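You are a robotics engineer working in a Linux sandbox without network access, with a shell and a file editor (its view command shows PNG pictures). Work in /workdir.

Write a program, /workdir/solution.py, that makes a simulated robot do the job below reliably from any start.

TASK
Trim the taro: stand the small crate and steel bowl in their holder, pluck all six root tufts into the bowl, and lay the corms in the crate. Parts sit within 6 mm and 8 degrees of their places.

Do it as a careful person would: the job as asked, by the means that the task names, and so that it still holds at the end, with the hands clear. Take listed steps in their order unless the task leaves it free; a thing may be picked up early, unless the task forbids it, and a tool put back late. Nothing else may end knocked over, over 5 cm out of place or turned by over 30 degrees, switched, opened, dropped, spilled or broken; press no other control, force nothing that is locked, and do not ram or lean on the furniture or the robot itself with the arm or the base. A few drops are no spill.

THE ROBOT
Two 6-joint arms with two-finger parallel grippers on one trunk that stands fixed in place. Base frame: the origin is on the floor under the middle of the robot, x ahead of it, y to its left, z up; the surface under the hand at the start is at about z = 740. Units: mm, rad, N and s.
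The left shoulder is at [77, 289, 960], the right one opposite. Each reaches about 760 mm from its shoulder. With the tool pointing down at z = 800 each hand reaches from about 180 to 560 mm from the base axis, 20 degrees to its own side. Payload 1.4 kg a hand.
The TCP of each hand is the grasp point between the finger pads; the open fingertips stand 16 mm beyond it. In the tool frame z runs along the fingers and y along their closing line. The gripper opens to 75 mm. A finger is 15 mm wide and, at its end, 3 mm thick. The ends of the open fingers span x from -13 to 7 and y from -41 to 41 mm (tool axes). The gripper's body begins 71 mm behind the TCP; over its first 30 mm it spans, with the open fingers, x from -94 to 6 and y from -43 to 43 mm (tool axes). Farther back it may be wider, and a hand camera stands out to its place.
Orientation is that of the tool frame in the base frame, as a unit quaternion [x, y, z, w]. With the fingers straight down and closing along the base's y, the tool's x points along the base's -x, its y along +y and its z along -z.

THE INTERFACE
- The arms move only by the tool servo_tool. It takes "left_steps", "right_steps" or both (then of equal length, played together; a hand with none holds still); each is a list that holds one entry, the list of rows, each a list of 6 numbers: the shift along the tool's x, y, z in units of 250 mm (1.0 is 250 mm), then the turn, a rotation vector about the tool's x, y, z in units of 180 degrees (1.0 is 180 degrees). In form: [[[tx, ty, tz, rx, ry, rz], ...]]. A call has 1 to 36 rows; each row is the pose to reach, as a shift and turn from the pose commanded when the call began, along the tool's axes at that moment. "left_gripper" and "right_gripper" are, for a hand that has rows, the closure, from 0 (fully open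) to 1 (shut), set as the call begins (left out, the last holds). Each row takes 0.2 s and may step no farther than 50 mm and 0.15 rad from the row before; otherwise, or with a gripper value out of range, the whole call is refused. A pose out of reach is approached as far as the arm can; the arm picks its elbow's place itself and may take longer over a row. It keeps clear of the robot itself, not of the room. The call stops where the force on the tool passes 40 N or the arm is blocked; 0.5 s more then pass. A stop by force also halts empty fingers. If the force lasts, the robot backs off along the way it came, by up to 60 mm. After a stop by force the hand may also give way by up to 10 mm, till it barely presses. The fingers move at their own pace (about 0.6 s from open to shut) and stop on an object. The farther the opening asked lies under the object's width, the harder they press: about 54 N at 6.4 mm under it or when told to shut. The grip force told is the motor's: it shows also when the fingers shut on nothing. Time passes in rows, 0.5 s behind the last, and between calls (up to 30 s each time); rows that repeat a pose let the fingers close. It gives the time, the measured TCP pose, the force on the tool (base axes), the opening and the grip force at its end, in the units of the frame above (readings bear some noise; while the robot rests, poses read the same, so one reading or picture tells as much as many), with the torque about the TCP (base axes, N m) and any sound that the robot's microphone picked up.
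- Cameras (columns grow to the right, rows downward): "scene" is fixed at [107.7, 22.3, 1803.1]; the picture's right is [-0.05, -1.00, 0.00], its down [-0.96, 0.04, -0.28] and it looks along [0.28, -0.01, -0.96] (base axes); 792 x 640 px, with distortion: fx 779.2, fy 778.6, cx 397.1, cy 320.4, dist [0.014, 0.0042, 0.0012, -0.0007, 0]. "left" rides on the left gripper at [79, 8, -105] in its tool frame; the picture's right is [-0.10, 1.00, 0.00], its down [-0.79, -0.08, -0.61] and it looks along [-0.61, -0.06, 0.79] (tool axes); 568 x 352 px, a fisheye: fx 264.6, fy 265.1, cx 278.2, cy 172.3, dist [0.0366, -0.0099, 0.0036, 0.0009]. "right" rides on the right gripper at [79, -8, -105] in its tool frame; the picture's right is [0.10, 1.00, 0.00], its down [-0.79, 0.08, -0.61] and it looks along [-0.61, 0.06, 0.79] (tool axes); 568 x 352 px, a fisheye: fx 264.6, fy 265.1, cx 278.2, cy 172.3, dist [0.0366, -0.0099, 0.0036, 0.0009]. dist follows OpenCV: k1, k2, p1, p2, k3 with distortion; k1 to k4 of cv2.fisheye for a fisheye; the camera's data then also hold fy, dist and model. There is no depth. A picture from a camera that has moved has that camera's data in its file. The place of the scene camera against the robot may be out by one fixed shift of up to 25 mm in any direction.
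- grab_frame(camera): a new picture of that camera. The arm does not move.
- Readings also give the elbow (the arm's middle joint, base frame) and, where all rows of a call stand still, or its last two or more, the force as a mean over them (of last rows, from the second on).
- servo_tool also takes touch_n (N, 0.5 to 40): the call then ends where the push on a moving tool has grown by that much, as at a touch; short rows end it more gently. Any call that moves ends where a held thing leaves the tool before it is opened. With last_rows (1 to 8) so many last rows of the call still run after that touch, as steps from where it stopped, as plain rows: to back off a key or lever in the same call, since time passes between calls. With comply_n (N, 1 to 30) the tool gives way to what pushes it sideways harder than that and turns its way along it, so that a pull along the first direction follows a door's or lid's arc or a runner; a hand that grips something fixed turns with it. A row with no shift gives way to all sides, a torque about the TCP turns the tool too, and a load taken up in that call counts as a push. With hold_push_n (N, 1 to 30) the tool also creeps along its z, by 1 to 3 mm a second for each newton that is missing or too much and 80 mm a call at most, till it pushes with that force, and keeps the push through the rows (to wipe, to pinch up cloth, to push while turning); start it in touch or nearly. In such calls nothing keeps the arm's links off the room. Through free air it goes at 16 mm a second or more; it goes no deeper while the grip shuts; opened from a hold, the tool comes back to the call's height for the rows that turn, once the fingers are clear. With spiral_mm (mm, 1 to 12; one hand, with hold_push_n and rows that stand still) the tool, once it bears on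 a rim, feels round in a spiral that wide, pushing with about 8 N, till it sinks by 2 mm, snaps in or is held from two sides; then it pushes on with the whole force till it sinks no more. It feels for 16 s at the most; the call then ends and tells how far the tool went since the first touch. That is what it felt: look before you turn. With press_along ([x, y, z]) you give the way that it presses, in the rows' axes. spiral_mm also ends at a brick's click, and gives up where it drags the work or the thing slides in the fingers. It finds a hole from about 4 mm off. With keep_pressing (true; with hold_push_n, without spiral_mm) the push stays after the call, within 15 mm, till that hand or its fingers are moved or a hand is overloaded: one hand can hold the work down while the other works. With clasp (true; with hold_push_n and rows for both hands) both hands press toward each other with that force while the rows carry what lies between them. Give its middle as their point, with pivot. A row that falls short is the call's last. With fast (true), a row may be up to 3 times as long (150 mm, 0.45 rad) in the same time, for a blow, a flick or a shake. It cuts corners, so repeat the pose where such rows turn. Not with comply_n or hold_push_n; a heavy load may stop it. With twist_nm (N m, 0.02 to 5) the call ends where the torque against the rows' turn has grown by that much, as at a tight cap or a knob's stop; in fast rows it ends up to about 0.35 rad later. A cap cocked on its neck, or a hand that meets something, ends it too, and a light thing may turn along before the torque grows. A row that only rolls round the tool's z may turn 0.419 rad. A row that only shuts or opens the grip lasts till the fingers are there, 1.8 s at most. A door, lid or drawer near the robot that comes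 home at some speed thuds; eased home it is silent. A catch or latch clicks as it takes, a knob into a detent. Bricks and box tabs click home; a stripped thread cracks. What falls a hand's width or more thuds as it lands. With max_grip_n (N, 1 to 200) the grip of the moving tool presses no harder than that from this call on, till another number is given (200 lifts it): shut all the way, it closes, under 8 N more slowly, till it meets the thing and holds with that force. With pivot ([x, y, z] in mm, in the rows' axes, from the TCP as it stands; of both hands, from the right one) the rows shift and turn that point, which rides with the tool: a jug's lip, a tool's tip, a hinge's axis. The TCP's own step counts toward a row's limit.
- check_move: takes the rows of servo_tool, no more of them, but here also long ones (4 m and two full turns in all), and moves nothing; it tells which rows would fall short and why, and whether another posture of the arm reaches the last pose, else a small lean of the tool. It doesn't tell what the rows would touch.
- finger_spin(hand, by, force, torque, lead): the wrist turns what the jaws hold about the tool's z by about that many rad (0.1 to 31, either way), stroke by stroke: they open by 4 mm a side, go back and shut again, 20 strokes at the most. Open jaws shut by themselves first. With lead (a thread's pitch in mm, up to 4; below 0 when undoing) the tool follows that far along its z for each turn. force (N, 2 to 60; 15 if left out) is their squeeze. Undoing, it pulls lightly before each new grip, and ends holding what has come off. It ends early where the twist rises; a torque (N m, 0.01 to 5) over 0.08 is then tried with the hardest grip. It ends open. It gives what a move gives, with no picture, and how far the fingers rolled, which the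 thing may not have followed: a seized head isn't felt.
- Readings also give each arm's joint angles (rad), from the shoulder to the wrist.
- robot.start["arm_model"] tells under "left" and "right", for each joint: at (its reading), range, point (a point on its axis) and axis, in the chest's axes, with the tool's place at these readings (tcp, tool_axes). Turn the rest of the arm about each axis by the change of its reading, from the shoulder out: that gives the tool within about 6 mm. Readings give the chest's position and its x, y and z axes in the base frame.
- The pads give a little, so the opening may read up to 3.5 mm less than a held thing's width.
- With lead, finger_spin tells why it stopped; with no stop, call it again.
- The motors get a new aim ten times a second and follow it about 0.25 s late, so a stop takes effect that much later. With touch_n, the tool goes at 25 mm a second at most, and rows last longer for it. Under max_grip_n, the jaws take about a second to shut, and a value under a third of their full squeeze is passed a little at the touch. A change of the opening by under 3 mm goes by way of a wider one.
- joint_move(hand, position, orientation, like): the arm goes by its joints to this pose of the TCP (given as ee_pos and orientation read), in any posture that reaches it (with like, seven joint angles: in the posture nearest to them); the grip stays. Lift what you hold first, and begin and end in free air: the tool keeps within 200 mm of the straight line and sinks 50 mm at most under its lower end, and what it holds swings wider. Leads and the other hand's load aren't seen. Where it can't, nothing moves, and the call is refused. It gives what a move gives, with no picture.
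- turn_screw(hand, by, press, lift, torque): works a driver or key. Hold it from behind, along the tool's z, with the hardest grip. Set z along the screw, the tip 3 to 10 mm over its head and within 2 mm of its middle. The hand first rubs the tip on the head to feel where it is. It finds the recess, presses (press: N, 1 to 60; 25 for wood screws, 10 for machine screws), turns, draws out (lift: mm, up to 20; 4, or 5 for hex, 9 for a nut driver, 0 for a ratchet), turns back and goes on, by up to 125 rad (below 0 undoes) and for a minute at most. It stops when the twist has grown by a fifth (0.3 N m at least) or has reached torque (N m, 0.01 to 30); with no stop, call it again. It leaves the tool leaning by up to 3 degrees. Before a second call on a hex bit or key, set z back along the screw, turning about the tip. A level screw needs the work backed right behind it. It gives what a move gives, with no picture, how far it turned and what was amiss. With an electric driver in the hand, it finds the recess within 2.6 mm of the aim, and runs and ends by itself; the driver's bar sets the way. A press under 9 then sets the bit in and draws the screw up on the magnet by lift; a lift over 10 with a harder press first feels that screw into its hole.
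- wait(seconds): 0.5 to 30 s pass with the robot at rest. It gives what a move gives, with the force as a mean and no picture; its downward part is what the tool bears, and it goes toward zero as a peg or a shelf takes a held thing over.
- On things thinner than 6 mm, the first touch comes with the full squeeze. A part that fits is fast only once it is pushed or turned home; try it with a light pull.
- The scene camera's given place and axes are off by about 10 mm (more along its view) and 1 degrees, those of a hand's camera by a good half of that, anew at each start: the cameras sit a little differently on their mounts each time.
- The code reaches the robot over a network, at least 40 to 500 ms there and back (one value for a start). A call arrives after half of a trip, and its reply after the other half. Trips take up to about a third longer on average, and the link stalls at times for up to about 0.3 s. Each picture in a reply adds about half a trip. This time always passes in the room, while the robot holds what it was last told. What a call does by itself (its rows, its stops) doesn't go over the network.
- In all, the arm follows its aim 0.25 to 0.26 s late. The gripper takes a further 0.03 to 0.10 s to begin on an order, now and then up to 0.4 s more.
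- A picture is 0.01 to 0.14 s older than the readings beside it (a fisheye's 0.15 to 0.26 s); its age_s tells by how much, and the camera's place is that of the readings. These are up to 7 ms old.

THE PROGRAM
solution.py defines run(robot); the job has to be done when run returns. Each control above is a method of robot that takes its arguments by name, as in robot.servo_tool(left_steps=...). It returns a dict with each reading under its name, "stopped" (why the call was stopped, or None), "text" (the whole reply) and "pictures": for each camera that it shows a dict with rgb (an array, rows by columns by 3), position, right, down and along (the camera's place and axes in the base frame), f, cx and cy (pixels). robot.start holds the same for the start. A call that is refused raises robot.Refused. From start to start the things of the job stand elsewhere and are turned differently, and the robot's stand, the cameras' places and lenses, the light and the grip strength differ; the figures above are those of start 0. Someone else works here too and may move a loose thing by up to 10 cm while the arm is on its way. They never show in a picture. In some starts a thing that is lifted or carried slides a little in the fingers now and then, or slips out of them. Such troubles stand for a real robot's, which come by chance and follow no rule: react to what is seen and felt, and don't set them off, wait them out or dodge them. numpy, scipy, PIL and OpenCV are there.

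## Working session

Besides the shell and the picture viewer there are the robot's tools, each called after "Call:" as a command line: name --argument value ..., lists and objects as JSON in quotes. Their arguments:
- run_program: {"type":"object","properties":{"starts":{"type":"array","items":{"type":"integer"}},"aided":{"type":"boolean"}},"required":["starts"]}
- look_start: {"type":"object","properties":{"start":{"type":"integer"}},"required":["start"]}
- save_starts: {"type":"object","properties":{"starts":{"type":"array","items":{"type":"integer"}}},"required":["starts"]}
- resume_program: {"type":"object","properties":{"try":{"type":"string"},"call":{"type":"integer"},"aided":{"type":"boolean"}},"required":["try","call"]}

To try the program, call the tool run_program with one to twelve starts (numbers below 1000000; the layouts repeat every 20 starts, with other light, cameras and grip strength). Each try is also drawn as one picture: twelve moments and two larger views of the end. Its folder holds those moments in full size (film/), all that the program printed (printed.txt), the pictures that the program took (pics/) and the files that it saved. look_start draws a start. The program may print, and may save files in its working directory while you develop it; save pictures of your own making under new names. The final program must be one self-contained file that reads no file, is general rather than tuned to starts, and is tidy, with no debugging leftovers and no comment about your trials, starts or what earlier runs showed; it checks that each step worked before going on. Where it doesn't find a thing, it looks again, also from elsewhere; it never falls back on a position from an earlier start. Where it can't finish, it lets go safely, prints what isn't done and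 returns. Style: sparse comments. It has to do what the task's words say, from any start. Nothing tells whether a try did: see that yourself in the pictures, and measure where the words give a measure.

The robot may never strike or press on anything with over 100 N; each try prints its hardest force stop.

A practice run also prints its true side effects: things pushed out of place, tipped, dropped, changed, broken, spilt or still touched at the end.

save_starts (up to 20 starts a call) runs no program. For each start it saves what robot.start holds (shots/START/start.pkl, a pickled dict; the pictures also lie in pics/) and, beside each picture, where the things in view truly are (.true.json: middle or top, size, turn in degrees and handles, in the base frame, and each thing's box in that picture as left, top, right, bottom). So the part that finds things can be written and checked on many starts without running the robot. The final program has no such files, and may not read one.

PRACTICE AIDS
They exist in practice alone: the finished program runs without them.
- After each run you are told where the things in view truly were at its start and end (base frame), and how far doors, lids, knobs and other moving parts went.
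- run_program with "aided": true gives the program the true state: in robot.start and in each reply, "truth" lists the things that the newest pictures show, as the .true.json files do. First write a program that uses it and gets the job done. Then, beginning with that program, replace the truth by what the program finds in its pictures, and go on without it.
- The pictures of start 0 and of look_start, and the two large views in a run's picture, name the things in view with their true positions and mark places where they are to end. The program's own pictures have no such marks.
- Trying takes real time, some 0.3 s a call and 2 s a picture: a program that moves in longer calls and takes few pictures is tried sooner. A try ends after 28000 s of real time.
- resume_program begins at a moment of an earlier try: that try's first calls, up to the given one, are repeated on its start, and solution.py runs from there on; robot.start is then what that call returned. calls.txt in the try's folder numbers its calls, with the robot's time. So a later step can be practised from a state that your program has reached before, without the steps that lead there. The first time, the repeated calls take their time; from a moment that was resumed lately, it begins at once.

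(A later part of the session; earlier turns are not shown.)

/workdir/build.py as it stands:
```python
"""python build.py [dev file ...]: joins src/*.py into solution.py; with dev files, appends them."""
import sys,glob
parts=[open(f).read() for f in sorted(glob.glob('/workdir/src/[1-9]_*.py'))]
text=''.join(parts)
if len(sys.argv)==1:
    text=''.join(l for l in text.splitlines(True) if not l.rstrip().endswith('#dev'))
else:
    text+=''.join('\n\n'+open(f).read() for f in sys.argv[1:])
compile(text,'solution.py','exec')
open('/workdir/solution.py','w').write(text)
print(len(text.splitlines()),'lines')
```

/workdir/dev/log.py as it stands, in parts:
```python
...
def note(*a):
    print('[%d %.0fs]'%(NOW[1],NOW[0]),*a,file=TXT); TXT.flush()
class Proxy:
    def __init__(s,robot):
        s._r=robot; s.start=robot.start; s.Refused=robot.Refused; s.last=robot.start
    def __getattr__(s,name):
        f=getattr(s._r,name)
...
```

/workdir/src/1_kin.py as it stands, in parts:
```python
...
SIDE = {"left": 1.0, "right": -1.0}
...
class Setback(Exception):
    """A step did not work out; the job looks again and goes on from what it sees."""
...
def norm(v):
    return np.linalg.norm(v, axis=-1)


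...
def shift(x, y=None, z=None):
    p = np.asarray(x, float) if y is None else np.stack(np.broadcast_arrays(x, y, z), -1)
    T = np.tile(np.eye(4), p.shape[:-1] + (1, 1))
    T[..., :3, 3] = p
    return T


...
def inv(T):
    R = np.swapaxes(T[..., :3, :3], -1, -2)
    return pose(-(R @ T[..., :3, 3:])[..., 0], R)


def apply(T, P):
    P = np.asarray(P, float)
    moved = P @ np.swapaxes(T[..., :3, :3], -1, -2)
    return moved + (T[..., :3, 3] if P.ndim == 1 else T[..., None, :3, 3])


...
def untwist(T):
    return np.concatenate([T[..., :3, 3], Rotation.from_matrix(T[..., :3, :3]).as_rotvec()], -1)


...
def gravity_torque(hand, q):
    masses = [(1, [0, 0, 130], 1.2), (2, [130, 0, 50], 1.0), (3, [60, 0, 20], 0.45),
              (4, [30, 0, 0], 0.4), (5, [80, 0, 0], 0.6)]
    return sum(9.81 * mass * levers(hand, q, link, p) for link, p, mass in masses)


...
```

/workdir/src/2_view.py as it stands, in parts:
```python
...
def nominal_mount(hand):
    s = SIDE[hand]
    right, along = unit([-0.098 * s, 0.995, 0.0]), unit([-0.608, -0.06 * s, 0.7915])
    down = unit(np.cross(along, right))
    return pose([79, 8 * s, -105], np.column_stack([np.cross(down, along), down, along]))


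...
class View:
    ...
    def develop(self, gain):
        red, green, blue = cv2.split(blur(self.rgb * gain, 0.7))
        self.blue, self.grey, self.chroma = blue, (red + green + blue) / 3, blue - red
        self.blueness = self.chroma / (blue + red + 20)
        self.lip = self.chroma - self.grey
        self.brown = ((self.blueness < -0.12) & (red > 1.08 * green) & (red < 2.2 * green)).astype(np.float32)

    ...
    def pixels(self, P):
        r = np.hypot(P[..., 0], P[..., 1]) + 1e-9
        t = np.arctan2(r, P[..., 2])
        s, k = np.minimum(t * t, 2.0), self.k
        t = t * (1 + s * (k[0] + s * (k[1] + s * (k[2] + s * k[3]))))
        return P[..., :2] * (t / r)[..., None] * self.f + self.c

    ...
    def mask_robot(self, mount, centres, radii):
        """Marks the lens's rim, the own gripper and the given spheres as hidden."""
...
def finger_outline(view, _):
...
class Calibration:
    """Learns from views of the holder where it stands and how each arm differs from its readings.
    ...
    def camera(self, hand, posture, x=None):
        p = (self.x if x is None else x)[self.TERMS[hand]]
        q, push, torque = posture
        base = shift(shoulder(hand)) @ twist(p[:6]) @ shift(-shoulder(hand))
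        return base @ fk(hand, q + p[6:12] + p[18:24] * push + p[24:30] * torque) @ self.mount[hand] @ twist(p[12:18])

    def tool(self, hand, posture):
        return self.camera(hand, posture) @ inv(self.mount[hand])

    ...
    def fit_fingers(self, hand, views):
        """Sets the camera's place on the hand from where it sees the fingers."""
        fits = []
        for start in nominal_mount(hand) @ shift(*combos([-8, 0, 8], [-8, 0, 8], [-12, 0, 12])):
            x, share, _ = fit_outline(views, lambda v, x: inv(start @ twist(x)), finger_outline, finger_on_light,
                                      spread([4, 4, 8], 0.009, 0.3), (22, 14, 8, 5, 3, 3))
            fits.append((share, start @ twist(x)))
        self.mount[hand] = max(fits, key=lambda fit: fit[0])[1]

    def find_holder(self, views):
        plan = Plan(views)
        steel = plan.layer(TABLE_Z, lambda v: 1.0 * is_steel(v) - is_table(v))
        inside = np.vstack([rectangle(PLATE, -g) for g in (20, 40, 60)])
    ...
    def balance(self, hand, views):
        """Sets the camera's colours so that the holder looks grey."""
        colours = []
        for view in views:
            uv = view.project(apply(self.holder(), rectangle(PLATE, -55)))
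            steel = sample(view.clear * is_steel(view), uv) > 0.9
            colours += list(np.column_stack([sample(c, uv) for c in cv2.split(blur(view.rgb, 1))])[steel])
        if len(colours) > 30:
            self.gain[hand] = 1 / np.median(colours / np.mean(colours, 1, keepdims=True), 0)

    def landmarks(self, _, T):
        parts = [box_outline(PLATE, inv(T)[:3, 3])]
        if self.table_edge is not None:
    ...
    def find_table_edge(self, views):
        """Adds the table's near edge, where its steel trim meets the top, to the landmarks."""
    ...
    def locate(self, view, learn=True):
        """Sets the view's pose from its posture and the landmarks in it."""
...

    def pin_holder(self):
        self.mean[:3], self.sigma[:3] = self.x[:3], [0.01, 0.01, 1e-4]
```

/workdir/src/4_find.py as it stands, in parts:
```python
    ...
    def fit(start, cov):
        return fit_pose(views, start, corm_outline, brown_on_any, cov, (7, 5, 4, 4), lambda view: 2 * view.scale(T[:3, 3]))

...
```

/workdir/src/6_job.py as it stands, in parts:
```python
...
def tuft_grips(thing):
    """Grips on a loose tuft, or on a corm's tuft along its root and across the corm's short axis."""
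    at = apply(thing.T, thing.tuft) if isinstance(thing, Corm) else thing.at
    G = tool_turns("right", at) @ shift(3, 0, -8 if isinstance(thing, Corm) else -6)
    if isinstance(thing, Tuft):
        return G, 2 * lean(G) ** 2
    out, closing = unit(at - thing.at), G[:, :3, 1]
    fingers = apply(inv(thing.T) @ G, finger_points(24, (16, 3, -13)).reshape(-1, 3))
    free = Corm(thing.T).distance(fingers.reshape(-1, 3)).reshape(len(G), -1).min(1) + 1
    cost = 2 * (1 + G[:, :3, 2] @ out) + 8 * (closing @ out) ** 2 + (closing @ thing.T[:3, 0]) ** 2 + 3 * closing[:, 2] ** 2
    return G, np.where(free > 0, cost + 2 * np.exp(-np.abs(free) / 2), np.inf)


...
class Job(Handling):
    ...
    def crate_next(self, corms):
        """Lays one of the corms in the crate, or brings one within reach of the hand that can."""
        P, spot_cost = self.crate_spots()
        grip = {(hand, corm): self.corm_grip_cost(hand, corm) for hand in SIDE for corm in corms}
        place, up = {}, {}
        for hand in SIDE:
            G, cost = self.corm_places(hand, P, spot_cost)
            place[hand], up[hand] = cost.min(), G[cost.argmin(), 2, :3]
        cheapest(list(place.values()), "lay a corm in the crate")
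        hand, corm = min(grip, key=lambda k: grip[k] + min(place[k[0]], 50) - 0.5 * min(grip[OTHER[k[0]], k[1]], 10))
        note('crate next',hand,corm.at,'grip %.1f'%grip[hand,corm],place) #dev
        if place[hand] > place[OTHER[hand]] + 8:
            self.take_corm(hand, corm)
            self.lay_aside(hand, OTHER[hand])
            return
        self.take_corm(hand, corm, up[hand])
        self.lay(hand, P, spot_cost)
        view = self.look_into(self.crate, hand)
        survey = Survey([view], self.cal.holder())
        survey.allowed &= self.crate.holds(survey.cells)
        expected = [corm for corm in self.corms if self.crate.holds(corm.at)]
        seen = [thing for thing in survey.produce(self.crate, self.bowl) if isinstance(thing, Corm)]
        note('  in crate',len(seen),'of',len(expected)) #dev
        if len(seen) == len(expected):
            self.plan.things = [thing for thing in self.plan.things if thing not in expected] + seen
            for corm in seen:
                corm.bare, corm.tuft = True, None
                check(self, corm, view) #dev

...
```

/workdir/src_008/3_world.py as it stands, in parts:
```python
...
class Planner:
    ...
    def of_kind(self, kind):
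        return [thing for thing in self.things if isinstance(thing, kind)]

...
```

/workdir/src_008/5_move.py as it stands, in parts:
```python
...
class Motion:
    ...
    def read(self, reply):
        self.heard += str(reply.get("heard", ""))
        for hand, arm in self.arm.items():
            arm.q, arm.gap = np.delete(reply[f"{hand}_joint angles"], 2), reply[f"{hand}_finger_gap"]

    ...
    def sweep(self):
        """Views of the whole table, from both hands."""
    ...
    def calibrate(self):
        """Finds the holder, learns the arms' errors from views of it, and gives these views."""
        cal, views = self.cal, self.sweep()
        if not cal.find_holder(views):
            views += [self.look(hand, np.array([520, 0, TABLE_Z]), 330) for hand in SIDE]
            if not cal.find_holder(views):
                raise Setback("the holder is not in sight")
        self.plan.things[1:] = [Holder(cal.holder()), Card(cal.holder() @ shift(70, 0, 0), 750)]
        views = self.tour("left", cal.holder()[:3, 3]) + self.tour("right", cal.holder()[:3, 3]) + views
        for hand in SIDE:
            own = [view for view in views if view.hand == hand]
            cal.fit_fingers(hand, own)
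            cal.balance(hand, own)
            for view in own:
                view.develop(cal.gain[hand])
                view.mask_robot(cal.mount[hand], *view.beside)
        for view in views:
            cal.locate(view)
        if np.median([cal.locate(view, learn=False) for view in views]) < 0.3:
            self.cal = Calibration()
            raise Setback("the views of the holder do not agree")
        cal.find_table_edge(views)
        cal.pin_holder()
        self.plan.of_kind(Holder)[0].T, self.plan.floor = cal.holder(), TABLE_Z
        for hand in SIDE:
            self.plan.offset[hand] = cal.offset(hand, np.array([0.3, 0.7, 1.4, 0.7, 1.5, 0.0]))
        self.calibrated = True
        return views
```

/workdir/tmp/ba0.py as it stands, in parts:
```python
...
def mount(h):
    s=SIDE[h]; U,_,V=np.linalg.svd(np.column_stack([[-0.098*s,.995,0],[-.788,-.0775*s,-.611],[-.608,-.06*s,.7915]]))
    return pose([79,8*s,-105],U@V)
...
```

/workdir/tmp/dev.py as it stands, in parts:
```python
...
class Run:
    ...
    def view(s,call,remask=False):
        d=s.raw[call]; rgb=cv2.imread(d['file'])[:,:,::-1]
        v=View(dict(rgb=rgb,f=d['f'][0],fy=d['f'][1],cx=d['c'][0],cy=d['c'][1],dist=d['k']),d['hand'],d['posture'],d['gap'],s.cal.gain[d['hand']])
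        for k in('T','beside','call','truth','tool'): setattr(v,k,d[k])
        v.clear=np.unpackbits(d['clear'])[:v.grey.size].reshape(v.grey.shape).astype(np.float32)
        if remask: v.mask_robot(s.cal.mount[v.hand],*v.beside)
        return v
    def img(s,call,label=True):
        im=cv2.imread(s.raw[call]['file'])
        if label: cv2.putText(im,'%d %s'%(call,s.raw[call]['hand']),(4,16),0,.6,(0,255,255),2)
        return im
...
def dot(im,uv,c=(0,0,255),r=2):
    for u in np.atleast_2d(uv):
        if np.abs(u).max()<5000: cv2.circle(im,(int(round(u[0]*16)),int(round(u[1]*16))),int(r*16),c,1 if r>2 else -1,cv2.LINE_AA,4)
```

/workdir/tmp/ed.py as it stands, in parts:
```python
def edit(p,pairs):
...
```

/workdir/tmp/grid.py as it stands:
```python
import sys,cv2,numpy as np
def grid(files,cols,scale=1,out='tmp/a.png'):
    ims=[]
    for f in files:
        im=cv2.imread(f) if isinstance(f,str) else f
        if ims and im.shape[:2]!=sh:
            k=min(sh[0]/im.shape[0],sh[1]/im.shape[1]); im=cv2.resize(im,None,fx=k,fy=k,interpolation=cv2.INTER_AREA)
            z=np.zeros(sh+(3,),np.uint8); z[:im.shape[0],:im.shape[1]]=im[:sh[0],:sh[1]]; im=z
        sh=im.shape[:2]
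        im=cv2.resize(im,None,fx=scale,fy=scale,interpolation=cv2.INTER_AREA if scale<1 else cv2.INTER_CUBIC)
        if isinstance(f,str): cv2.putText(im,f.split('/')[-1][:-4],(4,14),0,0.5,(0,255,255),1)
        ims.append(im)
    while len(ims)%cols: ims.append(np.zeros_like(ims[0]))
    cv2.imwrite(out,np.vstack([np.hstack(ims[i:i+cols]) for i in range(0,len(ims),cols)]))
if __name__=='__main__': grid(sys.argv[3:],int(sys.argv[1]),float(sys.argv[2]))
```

```bash
cd /workdir; ls -d runs/009*; for s in 8 12 14 15 16 17 18; do echo "== $s"; grep -E "SETBACK" runs/009_start$s/dev.txt | cut -c1-90 | head -14; grep -c SETBACK runs/009_start$s/dev.txt; done
```

```text
runs/009_start12
runs/009_start13
runs/009_start14
runs/009_start15
runs/009_start16
runs/009_start17
runs/009_start18
runs/009_start19
runs/009_start25
runs/009_start4
runs/009_start6
runs/009_start8
== 8
[74 222s] SETBACK something keeps the fingers from the bowl
[129 413s] SETBACK the tuft came off before the corm was held
[171 544s] SETBACK the tuft came off before the corm was held
[211 673s] SETBACK the tuft came off before the corm was held
[281 891s] SETBACK the tuft came off before the corm was held
[318 996s] SETBACK the tuft came off before the corm was held
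[351 1098s] SETBACK something keeps the fingers from the corm
[377 1183s] SETBACK stopped in row 5 (right hand): the force on the tool passed its limit 
[407 1272s] SETBACK something keeps the fingers from the corm
[437 1363s] SETBACK something keeps the fingers from the corm
[467 1453s] SETBACK something keeps the fingers from the corm
[497 1538s] SETBACK something keeps the fingers from the corm
[527 1624s] SETBACK stopped in row 2 (right hand): the force on the tool passed its limit 
[553 1699s] SETBACK stopped in row 5 (right hand): the force on the tool passed its limit 
22
== 12
[81 190s] SETBACK the bowl has shifted in the fingers
[138 350s] SETBACK the tuft came off before the corm was held
[176 551s] SETBACK the tuft came off before the corm was held
[216 661s] SETBACK the tuft came off before the corm was held
[284 839s] SETBACK the tuft came off before the corm was held
[319 932s] SETBACK the tuft came off before the corm was held
[352 1019s] SETBACK stopped in row 3 (right hand): the force on the tool passed its limit 
[382 1098s] SETBACK stopped in row 2 (right hand): the force on the tool passed its limit 
[427 1231s] SETBACK stopped in row 3 (right hand): the force on the tool passed its limit 
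[502 1425s] SETBACK no free way for the left arm
[509 1444s] SETBACK the corm is not where it was
[536 1524s] SETBACK stopped in row 5 (right hand): the force on the tool passed its limit 
[564 1604s] SETBACK stopped in row 5 (left hand): the force on the tool passed its limit a
[594 1684s] SETBACK something keeps the fingers from the corm
24
== 14
[49 141s] SETBACK something keeps the fingers from the crate
1
== 15
[100 245s] SETBACK the tuft came off before the corm was held
[139 348s] SETBACK the tuft came off before the corm was held
[208 600s] SETBACK the tuft came off before the corm was held
[271 759s] SETBACK the tuft came off before the corm was held
[399 1094s] SETBACK something keeps the fingers from the corm
[430 1178s] SETBACK stopped in row 1 (right hand): the force on the tool passed its limit 
6
== 16
[68 202s] SETBACK the bowl is not where it was
1
== 17
[103 255s] SETBACK the tuft came off before the corm was held
[161 441s] SETBACK the tuft came off before the corm was held
[229 643s] SETBACK the tuft came off before the corm was held
[272 766s] SETBACK the tuft came off before the corm was held
[310 855s] SETBACK the grip on the corm failed
[342 931s] SETBACK the grip on the corm failed
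[372 1007s] SETBACK the tuft came off before the corm was held
[420 1146s] SETBACK stopped in row 4 (right hand): the force on the tool passed its limit 
[447 1223s] SETBACK stopped in row 3 (right hand): the force on the tool passed its limit 
[477 1303s] SETBACK something keeps the fingers from the corm
[504 1378s] SETBACK stopped in row 2 (right hand): the force on the tool passed its limit 
[534 1461s] SETBACK something keeps the fingers from the corm
[560 1533s] SETBACK stopped in row 5 (right hand): the force on the tool passed its limit 
[588 1607s] SETBACK stopped in row 3 (right hand): the force on the tool passed its limit 
59
== 18
[44 122s] SETBACK the crate is not where it was
1
```

```bash
cd /workdir; for s in 4 6 13 19 25; do ls runs/009_start$s | tr '\n' ' '; tail -n 2 runs/009_start$s/*.txt 2>/dev/null | cut -c1-200; echo; done; awk -F'[][ ]' '$2>=88 && $2<=142' runs/009_start15/dev.txt | cut -c1-180 | head -40
```

```text
dev.txt pics printed.txt solution.py ==> runs/009_start4/dev.txt <==
[69 176s]   refit bowl 1 share 0.13 [ 1.41 -3.15  0.06]
[69 176s] SETBACK the bowl is not where it was

==> runs/009_start4/printed.txt <==

dev.txt pics printed.txt solution.py ==> runs/009_start6/dev.txt <==
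[101 277s]   refit bowl 1 share 0.90 [ 9.59 -3.05  0.12]
[101 277s]     truth err bowl [-13.6  -8.2   0.9] yaw 67 tilt 0

==> runs/009_start6/printed.txt <==

dev.txt pics printed.txt solution.py ==> runs/009_start13/dev.txt <==
[131 370s]   shut right corm 25.0
[132 372s]   meet cost 2.6 [340.  80. 910.] 1.4 1.5 0.5 0.25 -0.3 [ 0.12  0.37  2.01  0.73  0.34 -0.87]

==> runs/009_start13/printed.txt <==

dev.txt pics printed.txt solution.py ==> runs/009_start19/dev.txt <==
[100 277s]   vessel bowl share 0.31 [ 554.26 -466.77  740.06]
[100 277s]   vessel bowl share 0.31 [ 554.3  -466.79  740.04]

==> runs/009_start19/printed.txt <==

dev.txt pics printed.txt solution.py ==> runs/009_start25/dev.txt <==
[113 297s] SOUND heard pop
[113 297s]   parted 46

==> runs/009_start25/printed.txt <==

[93 230s]   seated? share 0.76 [ 0.62 -0.27 -2.23] lean 1.4 askew 0.0
[93 230s]     truth err bowl [ 2.3  0.4 -2.7] yaw -85 tilt 0
[93 230s] STEP 0 6 6
[95 234s]   refit corm 1 share 0.75 [-0.13 -0.2   0.03]
[95 234s]   tuft score 0.85
[95 234s]     truth err corm [ 2.8 -1.3  1.1] yaw -7 tilt 7 tuft [-0.4 -1.6  1.4] yaw -7 tilt 7
[97 239s]   refit corm 1 share 0.82 [ 0.93 -0.58  0.05]
[97 239s]   refit corm 2 share 0.79 [-0.13 -0.26  0.28]
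[97 239s]   tuft score 0.81
[97 239s]     truth err corm [ 2.7 -1.5  1.4] yaw -6 tilt 7 tuft [ 0.1 -1.1  1.3] yaw -6 tilt 7
[98 241s]     settle 1.4 -> 1.4 in 0
[99 242s] SOUND heard pop
[99 242s]   shut right corm 23.8
[100 245s] SETBACK the tuft came off before the corm was held
[104 255s]   tuft dropped 1 cost 0.8
[124 303s]   vessel crate share 0.70 [464.    -3.55 740.47]
[124 303s]   vessel bowl share 0.71 [ 457.22 -205.14  739.53]
[124 303s] survey [('crate', [464.0, 0.0, 743.0], False, 0), ('bowl', [459.0, -204.0, 743.0], False, 0), ('corm', [294.0, -36.0, 759.0], False, False), ('corm', [272.0, 50.0, 759.0
[124 303s] STEP 0 6 6
[129 324s]   refit corm 1 share 0.80 [ 3.46 -0.88  0.05]
[129 324s]   refit corm 2 share 0.91 [ 1.45 -0.18 -0.12]
[129 324s]   tuft score 0.02
[129 324s]     truth err corm [ 3.5 -2.2  0.2] yaw -2 tilt 7
[129 324s] STEP 0 5 6
[132 335s]   refit corm 1 share 0.78 [ 5.32 -1.19 -0.02]
[132 335s]   tuft score 0.75
[132 335s]     truth err corm [ 4.7 -1.5 -0.9] yaw 4 tilt 21 tuft [ 1.2 -0.1  1.5] yaw 4 tilt 21
[134 338s]   refit corm 1 share 0.97 [-0.88  1.78 -0.05]
[134 338s]   refit corm 2 share 0.88 [-0.96  1.21  0.18]
[134 338s]   tuft score 0.77
[134 338s]     truth err corm [ 3.7 -0.3 -0.7] yaw 13 tilt 21 tuft [ 1.7 -0.3  0.8] yaw 13 tilt 21
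[137 345s]     settle 1.8 -> 1.9 in 2
[138 346s] SOUND heard pop
[138 346s]   shut right corm 23.5
[139 348s] SETBACK the tuft came off before the corm was held
```

```bash
cd /workdir
cat > tmp/t1.py <<'E'
exec(open('/workdir/tmp/dev.py').read())
for d in sorted(glob.glob('/workdir/runs/00[789]_*')):
    if not os.path.exists(d+'/log.pkl'): continue
    R=Run(d); L=open(d+'/dev.txt').read().split('\n'); out=[]
    for i,l in enumerate(L):
        if 'shut right corm' in l and 14<float(l.split()[-1])<30:
            c=int(l[1:].split()[0]); k=[k for k in R.calls if k<c][-1]; rep=R.log[c-1][2]; tr=R.raw[k]['truth']
            q=np.delete(R.log[c-2][2]['right_joint angles'],2); T=R.cal.tool('right',(q,0,gravity_torque('right',q)))
            ts=[apply(R.W,t['centre']) for t in tr if t['name']=='root tuft']; p=min(ts,key=lambda p:norm(p-T[:3,3]))
            co=min((t for t in tr if t['name']=='taro corm'),key=lambda t:norm(apply(R.W,t['centre'])-p))
            out.append('%d%s%s g%.1f'%(co['size'][0],'POP' if 'pop' in L[i-1] else '',apply(inv(T),p).round().astype(int),rep['right_finger_gap'])); f=rep['right_finger_force']
    print(d[-11:],'F%.0f'%f,(untwist(inv(nominal_mount('right'))@R.cal.mount['right'])[:3]).round(1),' '.join(out[:7]))
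E
python tmp/t1.py
```

```text
/007_start0 F54 [ 0.7  4.6 12.6] 65[-2 -2  3] g23.8 65[-1  0  3] g24.5 55[-3 -1  0] g24.8 65[ 0 -1  3] g23.8 52[-3 -2  5] g22.8 61[-5  1  5] g25.2 58[-2  0  1] g23.4
/007_start1 F52 [ 4.6 -2.4  8.1] 65[-2 -1  2] g23.7 65[-2  0  4] g23.8 55POP[-3 -3  1] g23.7 61[-6 -1  1] g24.8 52[-4 -1  8] g22.9 63[-5  1  2] g24.1 63[-4  0  3] g22.8
007_start10 F55 [ 1.  -1.1  9.8] 65[-4 -2  3] g23.4 55[-4  0  3] g23.7 55[-4  0  5] g25.2 52POP[-4  0  5] g21.8 61[-7 -3  3] g23.1 63[-3  2  2] g24.7 63[-2 -2  4] g24.2
/007_start7 F54 [ 5.1 -3.4 -2.1] 55POP[-2 -2  0] g23.5 61[-7  1 -2] g23.1 65[0 0 3] g24.0 65[-3  2  2] g24.0 65[-3 -1  2] g24.3 52[-6 -1  8] g21.6 52[-2 -3  5] g21.9
008_start11 F54 [ -0.4  -5.1 -10.3] 55[ 0 -3  8] g25.9 61[ 0 -1  1] g24.4 65[ 0 -2  8] g24.1 52[-2 -3 11] g21.5 58[-2 -1  6] g23.7 63[-3  2  8] g22.9
/008_start2 F58 [-3.6 -0.3 -3.4] 65[-2 -1  5] g23.8 52[-1 -2 10] g23.3 55[-2  0  6] g24.9 58[-5  0  6] g23.3 61[-4 -2  1] g24.0 63[-5  3  8] g24.9
/008_start3 F60 [ 3.9 -3.1  9.9] 65[-2  0  8] g23.0 55[-2  0  8] g25.9 52[-3 -1 11] g21.6 61[-5  2  2] g25.6 63[-4  3  7] g24.8 58[-4  0  6] g23.4
/008_start4 F55 [  1.8  -5.1 -11.4] 55[-1 -1  8] g24.8 65[-1 -2  7] g23.6 61POP[-5 -1  3] g23.6 52[-3 -2 12] g22.8 58[-3 -3  4] g23.4 63[-4  1  8] g24.2
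/008_start5 F56 [-4.9 -2.3 -0.7] 65[-1  2  5] g23.9 55[-4  1  6] g25.6 52[-5 -2 11] g21.6 61[-5  3  7] g24.1 58[-1 -1  5] g23.7 63[-3  2  9] g25.0
/008_start6 F51 [ 3.1  3.6 -8.7] 61[-5 -4 -5] g23.4 52[ 17   1 -12] g25.0 52[ 13 -10 -13] g22.9
/008_start8 F52 [-2.8  4.8  1.7] 65[-3  0  7] g24.0 55[-5 -1  5] g25.3 61POP[-6 -1  3] g24.3 52[-4 -1 10] g23.0 63[-4  3  7] g25.0 58[-3 -1  7] g23.7
/008_start9 F53 [-0.8  0.3  1.9] 52[-3 -1 11] g22.5 65[-3  1  6] g23.9 55[-4  1  6] g24.8 63[-2  3  6] g25.2 61[-1  0  2] g23.9 58[-1  1  5] g23.1
009_start12 F50 [ 1.2 -1.4  8.1] 65POP[-1  0  8] g23.8 55POP[-2 -1 10] g24.1 52POP[-2 -2 11] g21.4 61[-4  2  7] g25.4 58POP[-3  0  9] g22.4 63POP[-2  3  8] g23.4
009_start14 F55 [-0.8  1.  -3.5] 65[-2  0 10] g23.9 55[-3 -2  7] g25.0 52[-4  0  9] g21.8 61[-4  1  4] g23.4 63[-5  2  6] g25.4 58[-2  0  8] g23.2
009_start15 F58 [-2.3 -5.8 12.3] 65POP[-3  0 10] g23.8 55POP[-2  0  7] g23.5 61[-3  1  7] g21.4 52POP[-3  2 10] g21.1 63[-5  2 10] g22.4 58[-2 -3 10] g23.5
009_start16 F58 [-2.3 -4.   2.7] 52[-8  1 13] g21.8 65[-2 -2  6] g23.4 58[-4 -1  6] g23.6 55[-5  0  4] g24.8 63[-3  2  8] g25.2 61[-5  0  6] g24.4
009_start17 F50 [ 1.2 -6.6 17. ] 65[-2  1  8] g24.1 55POP[-4 -2  6] g24.8 61[-3  1  9] g22.9 52[-3 -1 10] g22.3 58POP[-5  0 12] g23.6 63[-7  3 10] g23.8
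009_start18 F56 [ 0.6 -2.3 -4.2] 55[1 0 9] g24.0 61[-2 -1  1] g23.5 65[0 0 7] g23.5 52[0 0 9] g21.6 63[-1  0  7] g23.0 58[-3  0  8] g22.7
/009_start8 F52 [-3.1 -4.4  4.8] 65POP[-5 -2  7] g24.0 55POP[-3 -1  4] g24.6 61[-4  1  3] g24.6 52[-4 -1  6] g23.7 63POP[-5  1  5] g24.0 58[-2  0  7] g23.0
```

```bash
cd /workdir; cat > tmp/t1.py <<'E'
exec(open('/workdir/tmp/dev.py').read())
ims=[]
for d in ['008_start8']+['009_start%d'%s for s in (8,12,14,15,16,17,18)]:
    R=Run(d)
    for h in SIDE: print(d,h,untwist(inv(nominal_mount(h))@R.cal.mount[h])*[1,1,1,57,57,57],R.cal.x[R.cal.TERMS[h]][12:18]*[1,1,1,57,57,57])
    if len(ims)<6:
        c=R.calls[13]; v=R.view(c); im=R.img(c); P=finger_outline(v,None)[0]
        dot(im,v.pixels(apply(inv(R.cal.mount[v.hand]),P)),(0,255,0),1); ims.append(im[100:330,90:480])
grid(ims,3,1.6)
E
python tmp/t1.py
```

```text
008_start8 left [-2.07  2.38 -0.62  0.44  0.03 -0.33] [ 0.64  1.48 -1.07 -0.05 -0.19 -0.22]
008_start8 right [-2.77  4.81  1.68 -0.05 -0.59 -0.58] [-0.65  1.59 -1.66 -0.09  0.2   0.14]
009_start8 left [-2.48  2.45 -0.64  0.47  0.17 -0.37] [ 0.47  1.52  0.05 -0.08 -0.17 -0.19]
009_start8 right [-3.06 -4.42  4.83  0.01 -0.2  -0.32] [-0.05  8.83 -3.67 -0.21 -0.18 -0.19]
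009_start12 left [ 1.07 -7.    3.36 -0.03  0.04 -0.04] [-2.28  8.07  6.2  -0.26  0.01  0.17]
009_start12 right [ 1.17 -1.39  8.06  0.17 -0.34  0.01] [ -2.64   2.   -10.4   -0.06  -0.11   0.02]
009_start14 left [ 1.24 -0.11 -1.61 -0.2  -0.18  0.04] [-2.59  1.25  9.68  0.14 -0.23 -0.03]
009_start14 right [-0.8   0.95 -3.46  0.77 -0.32  0.42] [-0.36  0.57 -0.62 -0.18  0.08  0.05]
009_start15 left [-0.05  2.6   2.28 -0.55  0.27 -0.13] [-0.03  1.29 -0.63 -0.11 -0.2  -0.18]
009_start15 right [-2.32 -5.82 12.29  0.22  0.38 -0.05] [ 3.62  0.44 -8.59 -0.72 -0.09 -0.28]
009_start16 left [-0.9  -2.54  8.82 -0.18  0.3   0.4 ] [ 0.9   2.04 -0.24 -0.25 -0.15 -0.15]
009_start16 right [-2.29 -4.01  2.73  0.41 -0.4   0.24] [-0.2   0.42 -0.18 -0.19  0.13  0.1 ]
009_start17 left [ 1.43  1.46  2.97 -0.13  0.85  0.57] [ 0.52  1.27  0.09 -0.14 -0.24 -0.15]
009_start17 right [ 1.23 -6.59 16.96  0.13 -0.29  0.17] [-3.    4.45 -8.59 -0.57 -0.07  0.07]
009_start18 left [-0.18  0.48 -7.97 -0.41  0.05 -0.23] [ 3.82  1.56  9.48 -0.28  0.24  0.  ]
009_start18 right [ 0.59 -2.32 -4.18 -0.52 -0.19  0.09] [-2.01  0.98  6.17  0.04  0.11  0.21]
```

View /workdir/tmp/a.png

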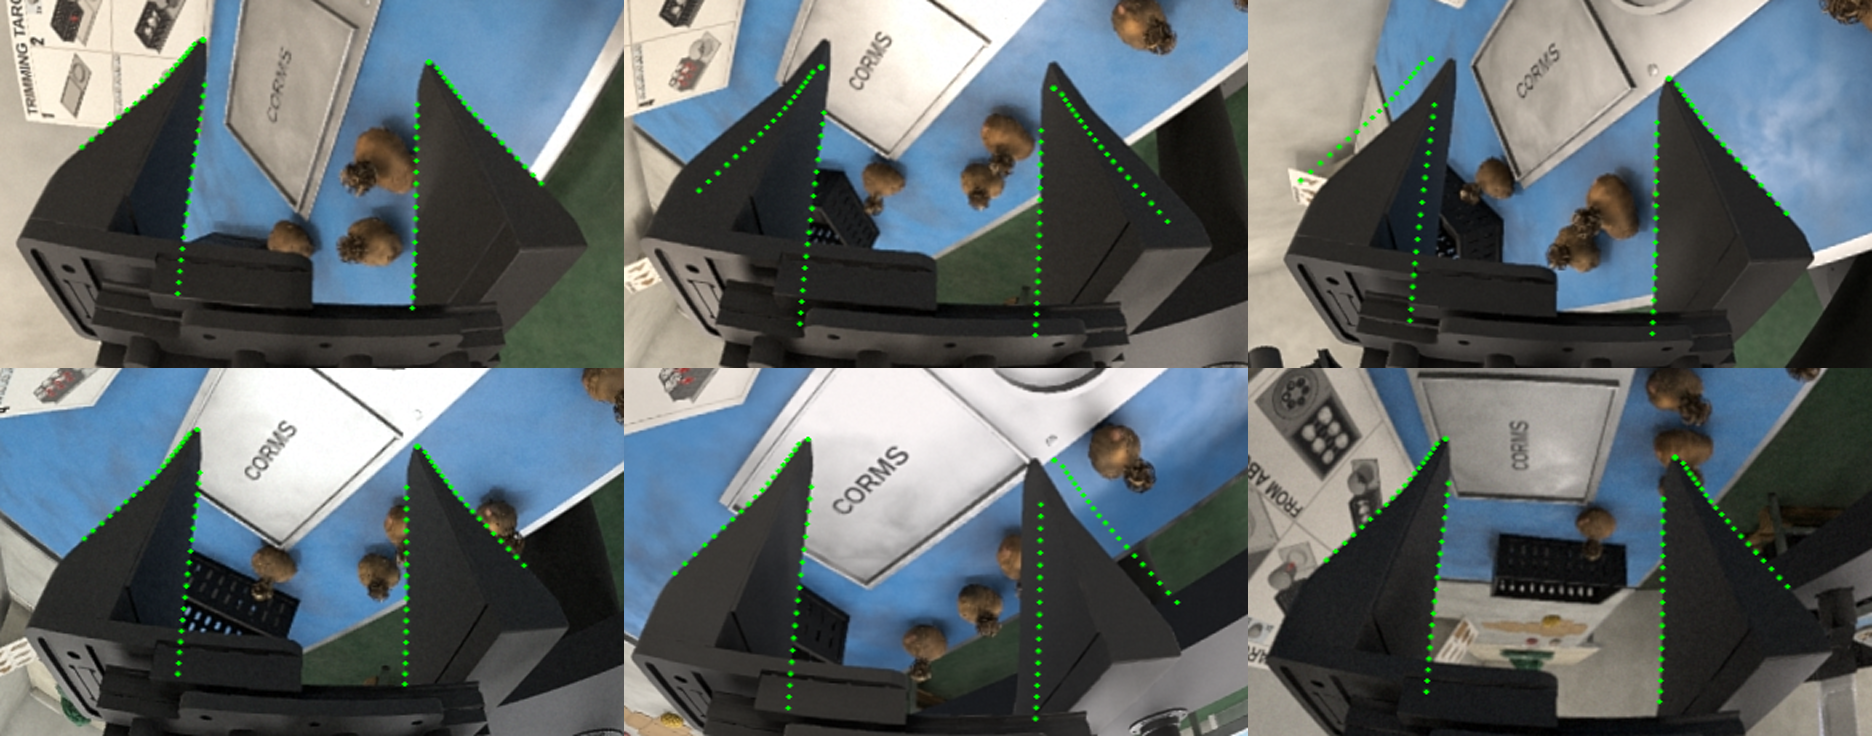

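```bash
cd /workdir
cat > tmp/e1.py <<'E'
exec(open('/workdir/tmp/ed.py').read())
edit('src/2_view.py',[('''        fits = []
        for start in nominal_mount''','''        fits = []
        for view in views:
            view.clear.fill(1)
        for start in nominal_mount'''),
('''        self.mount[hand] = max(fits, key=lambda fit: fit[0])[1]
''','''        self.mount[hand] = max(fits, key=lambda fit: fit[0])[1]
        note('fingers',hand,'%.2f'%max(f[0] for f in fits),untwist(inv(nominal_mount(hand))@self.mount[hand])[:3]) #dev
        for view in views:
            view.mask_robot(self.mount[hand], *view.beside)
'''),
('''            self.gain[hand] = 1 / np.median(colours / np.mean(colours, 1, keepdims=True), 0)
''','''            self.gain[hand] = 1 / np.median(colours / np.mean(colours, 1, keepdims=True), 0)
        for view in views:
            view.develop(self.gain[hand])
'''),
(("    def pin_holder",None),'''    def learn(self, views):
        """Learns from the first views and fixes the holder's place; False if the views do not agree."""
        for hand in SIDE:
            own = [view for view in views if view.hand == hand]
            self.fit_fingers(hand, own)
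            self.balance(hand, own)
        for view in views:
            self.locate(view)
        shares = [self.locate(view, learn=False) for view in views]
        self.find_table_edge(views)
        self.mean[:3], self.sigma[:3] = self.x[:3], [0.01, 0.01, 1e-4]
        note('learnt share %.2f'%np.median(shares),[self.x[t][12:15] for t in self.TERMS.values()]) #dev
        return np.median(shares) > 0.3 and all(norm(self.x[terms][12:15]) < 5.5 for terms in self.TERMS.values())
''')])
edit('src/5_move.py',[(("        for hand in SIDE:\n            own = [view","        self.plan.of_kind(Holder)"),'''        if not cal.learn(views):
            raise Setback("the views of the holder do not agree")
'''),
("        cal, views = self.cal, self.sweep()\n","        cal = self.cal = Calibration()\n        views = self.sweep()\n")])
edit('src/6_job.py',[("shift(3, 0, -8 if isinstance","shift(3, 0, -9.5 if isinstance")])
edit('dev/log.py',[("file=TXT); TXT.flush()\n","file=TXT); TXT.flush()\n    if a[0]=='SETBACK':\n        NOW.append(1)\n        if len(NOW)>2+9: raise RuntimeError('too many setbacks')\n")])
E
python tmp/e1.py
cat > tmp/recal.py <<'E'
exec(open('/workdir/tmp/dev.py').read())
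note=lambda *a:out.append(' '.join(map(str,a)))
for d in sys.argv[1:]:
    if not os.path.exists(d+'/log.pkl'): continue
    R=Run(d); out=[]; t=time.time(); guess=R.cal.holder_guess; R.cal=cal=Calibration(); cal.holder_guess=guess
    views=[R.view(c,remask=True) for c in R.calls[:18]]
    for v in views: v.T=cal.camera(v.hand,v.posture)
    ok=cal.learn(views[6:]+views[:6]); print(d[-11:],ok,' | '.join(out).replace('array',''),'%.0fs'%(time.time()-t))
E
python tmp/recal.py runs/009_* runs/008_* runs/007_*
```

```text
009_start12 True fingers left 0.57 [-2.67  4.59 14.25] | fingers right 0.62 [-2.41  0.06 -5.6 ] | learnt share 0.90 [([ 0.14,  0.42, -0.01]), ([-0.76,  1.25, -1.25])] 15s
009_start14 True fingers left 0.57 [-2.4  -0.48 10.75] | fingers right 0.67 [-0.8   0.95 -3.46] | learnt share 0.90 [([-0.02,  0.58,  0.02]), ([-0.12,  0.58, -0.1 ])] 12s
009_start15 True fingers left 0.66 [-0.05  2.6   2.28] | fingers right 0.74 [ 2.28 -6.21 -0.3 ] | learnt share 0.89 [([ 0.16,  1.4 , -0.78]), ([ 0.63,  1.21, -0.25])] 13s
009_start16 True fingers left 0.59 [-1.35 -2.82  8.91] | fingers right 0.51 [-2.29 -4.01  2.73] | learnt share 0.92 [([ 0.85,  2.33, -0.27]), ([-0.2 ,  0.48, -0.24])] 14s
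009_start17 True fingers left 0.71 [1.43 1.46 2.97] | fingers right 0.63 [-2.74  0.03  3.05] | learnt share 0.93 [([0.51, 1.2 , 0.1 ]), ([-0.34,  0.9 , -0.3 ])] 16s
009_start18 True fingers left 0.55 [ 2.79 -1.76  9.68] | fingers right 0.48 [-2.67 -2.47  6.32] | learnt share 0.91 [([ 0.47,  1.12, -1.01]), ([ 0.03,  0.71, -0.9 ])] 14s
/009_start8 True fingers left 0.59 [-2.48  2.45 -0.64] | fingers right 0.67 [-2.78  4.86  1.64] | learnt share 0.93 [([ 0.4 ,  1.19, -0.14]), ([-0.61,  1.84, -1.93])] 13s
008_start11 True fingers left 0.59 [2.97 1.15 7.37] | fingers right 0.65 [ -0.71  -5.21 -10.21] | learnt share 0.90 [([ 0.26,  1.51, -0.31]), ([ 0.12,  0.09, -0.34])] 19s
/008_start2 True fingers left 0.61 [-4.16 -2.33 -3.16] | fingers right 0.70 [-3.99 -0.17 -3.46] | learnt share 0.92 [([-0.08,  1.18, -0.63]), ([ 0.26,  1.19, -1.46])] 13s
/008_start3 True fingers left 0.52 [ 0.74  1.01 -4.51] | fingers right 0.67 [ 3.97 -3.18  9.98] | learnt share 0.95 [([-0.35,  1.09, -0.36]), ([ 0.52,  0.92, -0.34])] 13s
/008_start4 True fingers left 0.65 [-2.13 -0.08  2.38] | fingers right 0.64 [  1.52  -5.34 -11.33] | learnt share 0.89 [([-0.01,  1.05, -1.03]), ([-0.04,  1.47, -0.68])] 15s
/008_start5 True fingers left 0.57 [3.98 3.05 6.04] | fingers right 0.64 [-5.23 -2.37 -0.64] | learnt share 0.77 [([ 1.12, -1.26,  1.2 ]), ([-0.17,  0.98, -0.85])] 16s
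/008_start6 True fingers left 0.54 [ 0.79 -1.55  2.15] | fingers right 0.66 [10.19  3.64 10.86] | learnt share 0.73 [([-0.12,  1.35, -1.5 ]), ([ 0.58,  1.25, -1.65])] 15s
/008_start8 True fingers left 0.58 [-2.46  2.3  -0.6 ] | fingers right 0.70 [-3.1   4.95  1.65] | learnt share 0.97 [([ 0.42,  1.3 , -0.93]), ([-0.59,  0.91, -0.35])] 12s
/008_start9 True fingers left 0.48 [ 2.47  2.34 -0.49] | fingers right 0.62 [-1.43  0.27  2.13] | learnt share 0.96 [([ 0.36,  2.22, -1.22]), ([ 0.06,  1.35, -0.57])] 13s
/007_start0 True fingers left 0.57 [-4.23 -3.25  2.81] | fingers right 0.67 [ 0.88  4.6  12.55] | learnt share 0.96 [([-0.26,  1.44, -1.84]), ([ 0.6 ,  0.97, -1.3 ])] 14s
/007_start1 True fingers left 0.57 [-1.81 -2.73  2.38] | fingers right 0.71 [ 4.71 -2.36  8.02] | learnt share 0.96 [([-0.48,  1.4 , -1.4 ]), ([-0.52,  0.96, -1.05])] 13s
007_start10 True fingers left 0.66 [-1.3   0.9   7.38] | fingers right 0.65 [ 1.22 -1.04  9.8 ] | learnt share 0.92 [([ 0.01,  0.44, -0.64]), ([ 0.04,  0.06, -1.06])] 10s
/007_start7 True fingers left 0.60 [ 2.95  1.32 -4.43] | fingers right 0.60 [ 5.16 -3.29 -2.22] | learnt share 0.94 [([ 0.57,  1.5 , -1.78]), ([-0.3 ,  0.28, -0.12])] 13s
```

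```bash
cd /workdir; grep -n "def learn" -A16 src/2_view.py | head -20; echo; tail -n 32 runs/009_start18/dev.txt | grep -v "settle" | cut -c1-330; echo; awk -F'[][ ]' '$2>=60 && $2<=104' runs/009_start19/dev.txt | cut -c1-200
```

```text
414:    def learn(self, views):
415-        """Learns from the first views and fixes the holder's place; False if the views do not agree."""
416-        for hand in SIDE:
417-            own = [view for view in views if view.hand == hand]
418-            self.fit_fingers(hand, own)
419-            self.balance(hand, own)
420-        for view in views:
421-            self.locate(view)
422-        shares = [self.locate(view, learn=False) for view in views]
423-        self.find_table_edge(views)
424-        self.mean[:3], self.sigma[:3] = self.x[:3], [0.01, 0.01, 1e-4]
425-        note('learnt share %.2f'%np.median(shares),[self.x[t][12:15] for t in self.TERMS.values()]) #dev
426-        return np.median(shares) > 0.3 and all(norm(self.x[terms][12:15]) < 5.5 for terms in self.TERMS.values())

[366 1082s] STEP 0 0 1
[366 1082s] crate next right [423.89 113.58 759.97] grip 1.8 {'left': np.float64(11.910779659169084), 'right': np.float64(8.453021337091108)}
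[368 1095s]   refit corm 1 share 0.62 [-3.7   5.34 -0.07]
[368 1095s]     truth err corm [-3.5 -1.2 -0.1] yaw -17 tilt 151
[370 1100s]   refit corm 1 share 0.55 [6.79 4.86 0.03]
[370 1100s]   refit corm 2 share 0.60 [3.18 6.51 0.01]
[370 1100s]     truth err corm [-0.3  5.3 -0.1] yaw 33 tilt 151
[374 1109s]   shut right corm 36.7
[375 1111s]   lay right cost 9.4 [-26.65  20.66  29.78] lean 9
[382 1129s]   in crate 6 of 6
[382 1129s]     truth err corm [ 0.5  2.2 -0.9] yaw -11 tilt 148
[382 1129s]     truth err corm [ 4.4  3.5 -1. ] yaw 29 tilt 170
[382 1129s]     truth err corm [-1.9  4.3  0.1] yaw -10 tilt 151
[382 1129s]     truth err corm [4.5 3.5 0.1] yaw -25 tilt 169
[382 1129s]     truth err corm [ 1.9 -3.1 -3. ] yaw -56 tilt 149
[382 1129s]     truth err corm [10.8  5.7 -0. ] yaw 38 tilt 176
[382 1129s] STEP 0 0 0
[403 1182s]   vessel crate share 0.84 [515.05 -86.27 742.71]
[403 1182s]   vessel bowl share 0.64 [ 513.41 -292.66  741.37]
[403 1182s] survey [('crate', [513.0, -86.0, 743.0], False, 0), ('bowl', [514.0, -291.0, 743.0], False, 0), ('corm', [556.0, -88.0, 768.0], False, True), ('corm', [542.0, -154.0, 769.0], False, True), ('corm', [545.0, -22.0, 768.0], False, True), ('corm', [489.0, -88.0, 768.0], False, True), ('corm', [480.0, -21.0, 768.0], False
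[409 1199s]   vessel crate share 0.84 [515.05 -86.26 742.71]
[409 1199s]   vessel bowl share 0.66 [ 513.45 -292.56  741.45]
[409 1199s] survey [('crate', [513.0, -86.0, 743.0], False, 0), ('bowl', [514.0, -291.0, 743.0], False, 0), ('corm', [556.0, -88.0, 768.0], False, True), ('corm', [542.0, -154.0, 769.0], False, True), ('corm', [545.0, -22.0, 768.0], False, True), ('corm', [489.0, -88.0, 768.0], False, True), ('corm', [480.0, -21.0, 768.0], False
[415 1218s]   vessel crate share 0.84 [515.07 -86.33 742.85]
[415 1218s]   vessel bowl share 0.65 [ 513.48 -290.92  741.63]
[415 1218s] survey [('crate', [513.0, -86.0, 743.0], False, 0), ('bowl', [514.0, -291.0, 743.0], False, 0), ('corm', [556.0, -88.0, 768.0], False, True), ('corm', [542.0, -154.0, 769.0], False, True), ('corm', [544.0, -24.0, 768.0], False, True), ('corm', [489.0, -88.0, 768.0], False, True), ('corm', [483.0, -21.0, 768.0], False
[421 1245s]   vessel crate share 0.84 [515.07 -86.33 742.85]
[421 1245s]   vessel bowl share 0.65 [ 513.48 -290.92  741.63]
[421 1245s] survey [('crate', [513.0, -86.0, 743.0], False, 0), ('bowl', [514.0, -291.0, 743.0], False, 0), ('corm', [556.0, -88.0, 768.0], False, True), ('corm', [542.0, -154.0, 769.0], False, True), ('corm', [544.0, -24.0, 768.0], False, True), ('corm', [489.0, -88.0, 768.0], False, True), ('corm', [483.0, -21.0, 768.0], False
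[421 1245s] STEP 0 0 0

[70 192s]   vessel crate share 0.47 [669.58 297.54 739.66]
[70 192s]   vessel bowl share 0.28 [ 551.27 -465.88  739.98]
[70 192s]   vessel bowl share 0.28 [ 551.3  -465.91  739.96]
[76 206s]   vessel crate share 0.48 [668.53 299.1  739.43]
[76 206s]   vessel bowl share 0.41 [ 551.45 -464.86  740.25]
[76 206s]   vessel bowl share 0.41 [ 551.41 -464.83  740.29]
[76 206s] survey [('crate', [669.0, 299.0, 739.0], False, 0), ('bowl', [551.0, -465.0, 740.0], False, 0), ('corm', [388.0, -407.0, 760.0], True, False), ('corm', [437.0, -287.0, 760.0], True, False), 
[82 227s]   vessel crate share 0.30 [664.22 298.64 739.81]
[88 250s]   vessel crate share 0.14 [663.73 296.51 740.  ]
[88 250s]   vessel crate share 0.07 [624.06 306.03 740.  ]
[88 250s] SETBACK the crate is not in sight
[100 277s]   vessel crate share 0.48 [671.2  299.18 739.81]
[100 277s]   vessel bowl share 0.31 [ 554.26 -466.77  740.06]
[100 277s]   vessel bowl share 0.31 [ 554.3  -466.79  740.04]
```

```bash
cd /workdir; awk -F'[][ ]' '$2>=62 && $2<=92' runs/009_start16/dev.txt | cut -c1-160 | grep -v settle | head; echo; awk -F'[][ ]' '$2>=490 && $2<=510' runs/009_start12/dev.txt | cut -c1-200 | grep -v settle; ls runs/009_start19/pics | sort -n | tail -22 | tr '\n' ' '
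```

```text
[63 184s]   seated? share 0.95 [-2.99 -2.48  0.23] lean 0.1 askew 0.1
[63 184s]     truth err crate [ 1.1  0.6 -0.3] yaw 0 tilt 0
[63 184s] SEAT bowl
[64 190s]   wall grip bowl cost 1.2 True lean 22
[66 196s]   refit bowl 1 share 0.97 [ 1.03 -2.79  0.92]
[66 196s]     truth err bowl [ 0.1 -2.4  0.9] yaw -12 tilt 0
[66 196s]   wall grip bowl cost 1.2 True lean 22
[68 202s]   refit bowl 1 share 0.00 [0. 0. 0.]
[68 202s] SETBACK the bowl is not where it was
[87 255s]   vessel crate share 0.70 [567.89 100.26 740.84]

[491 1398s]   in crate 3 of 3
[491 1398s]     truth err corm [-4.3 -0.2 -3. ] yaw -43 tilt 109
[491 1398s]     truth err corm [ 2.2 -9.   0. ] yaw 14 tilt 28
[491 1398s]     truth err corm [-3.4 -7.9 -1. ] yaw -12 tilt 10
[491 1398s] STEP 0 0 3
[491 1398s] crate next left [404.36 -15.15 759.78] grip 0.9 {'left': np.float64(8.257360753173545), 'right': np.float64(9.238798314591207)}
[493 1406s]   refit corm 1 share 0.82 [-2.78 -8.19  0.02]
[493 1406s]     truth err corm [ -2.3 -12.1   0.8] yaw -8 tilt 7
[495 1411s]   refit corm 1 share 0.85 [-3.37  8.57  0.01]
[495 1411s]   refit corm 2 share 0.51 [ 0.13  0.13 -0.05]
[495 1411s]     truth err corm [ -2.1 -12.    0.7] yaw -9 tilt 7
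[501 1423s]   shut left corm 42.6
[502 1425s]   lay left cost 10.5 [-30. 146.  29.] lean 17
[502 1425s] SETBACK no free way for the left arm
[502 1425s]   lay left cost 1.3 [-178.  100.   21.] lean 17
[509 1444s]   refit corm 1 share 0.11 [-1.5   6.97 -0.04]
[509 1444s] SETBACK the corm is not where it was
096_right.json 096_right.png 100_left.json 100_left.png 104_right.json 104_right.png 108_left.json 108_left.png 111_right.json 111_right.png 115_left.json 115_left.png 117_left.json 117_left.png 120_left.json 120_left.png 122_right.json 122_right.png 124_right.json 124_right.png 126_right.json 126_right.png 
```

```bash
cd /workdir; python build.py dev/log.py; python -c "import ast;ast.parse(open('solution.py').read())"; sed -n '/def calibrate/,/return views/p' src/5_move.py
```

```text
1989 lines
    def calibrate(self):
        """Finds the holder, learns the arms' errors from views of it, and gives these views."""
        cal = self.cal = Calibration()
        views = self.sweep()
        if not cal.find_holder(views):
            views += [self.look(hand, np.array([520, 0, TABLE_Z]), 330) for hand in SIDE]
            if not cal.find_holder(views):
                raise Setback("the holder is not in sight")
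        self.plan.things[1:] = [Holder(cal.holder()), Card(cal.holder() @ shift(70, 0, 0), 750)]
        views = self.tour("left", cal.holder()[:3, 3]) + self.tour("right", cal.holder()[:3, 3]) + views
        if not cal.learn(views):
            raise Setback("the views of the holder do not agree")
        self.plan.of_kind(Holder)[0].T, self.plan.floor = cal.holder(), TABLE_Z
        for hand in SIDE:
            self.plan.offset[hand] = cal.offset(hand, np.array([0.3, 0.7, 1.4, 0.7, 1.5, 0.0]))
        self.calibrated = True
        return views
```

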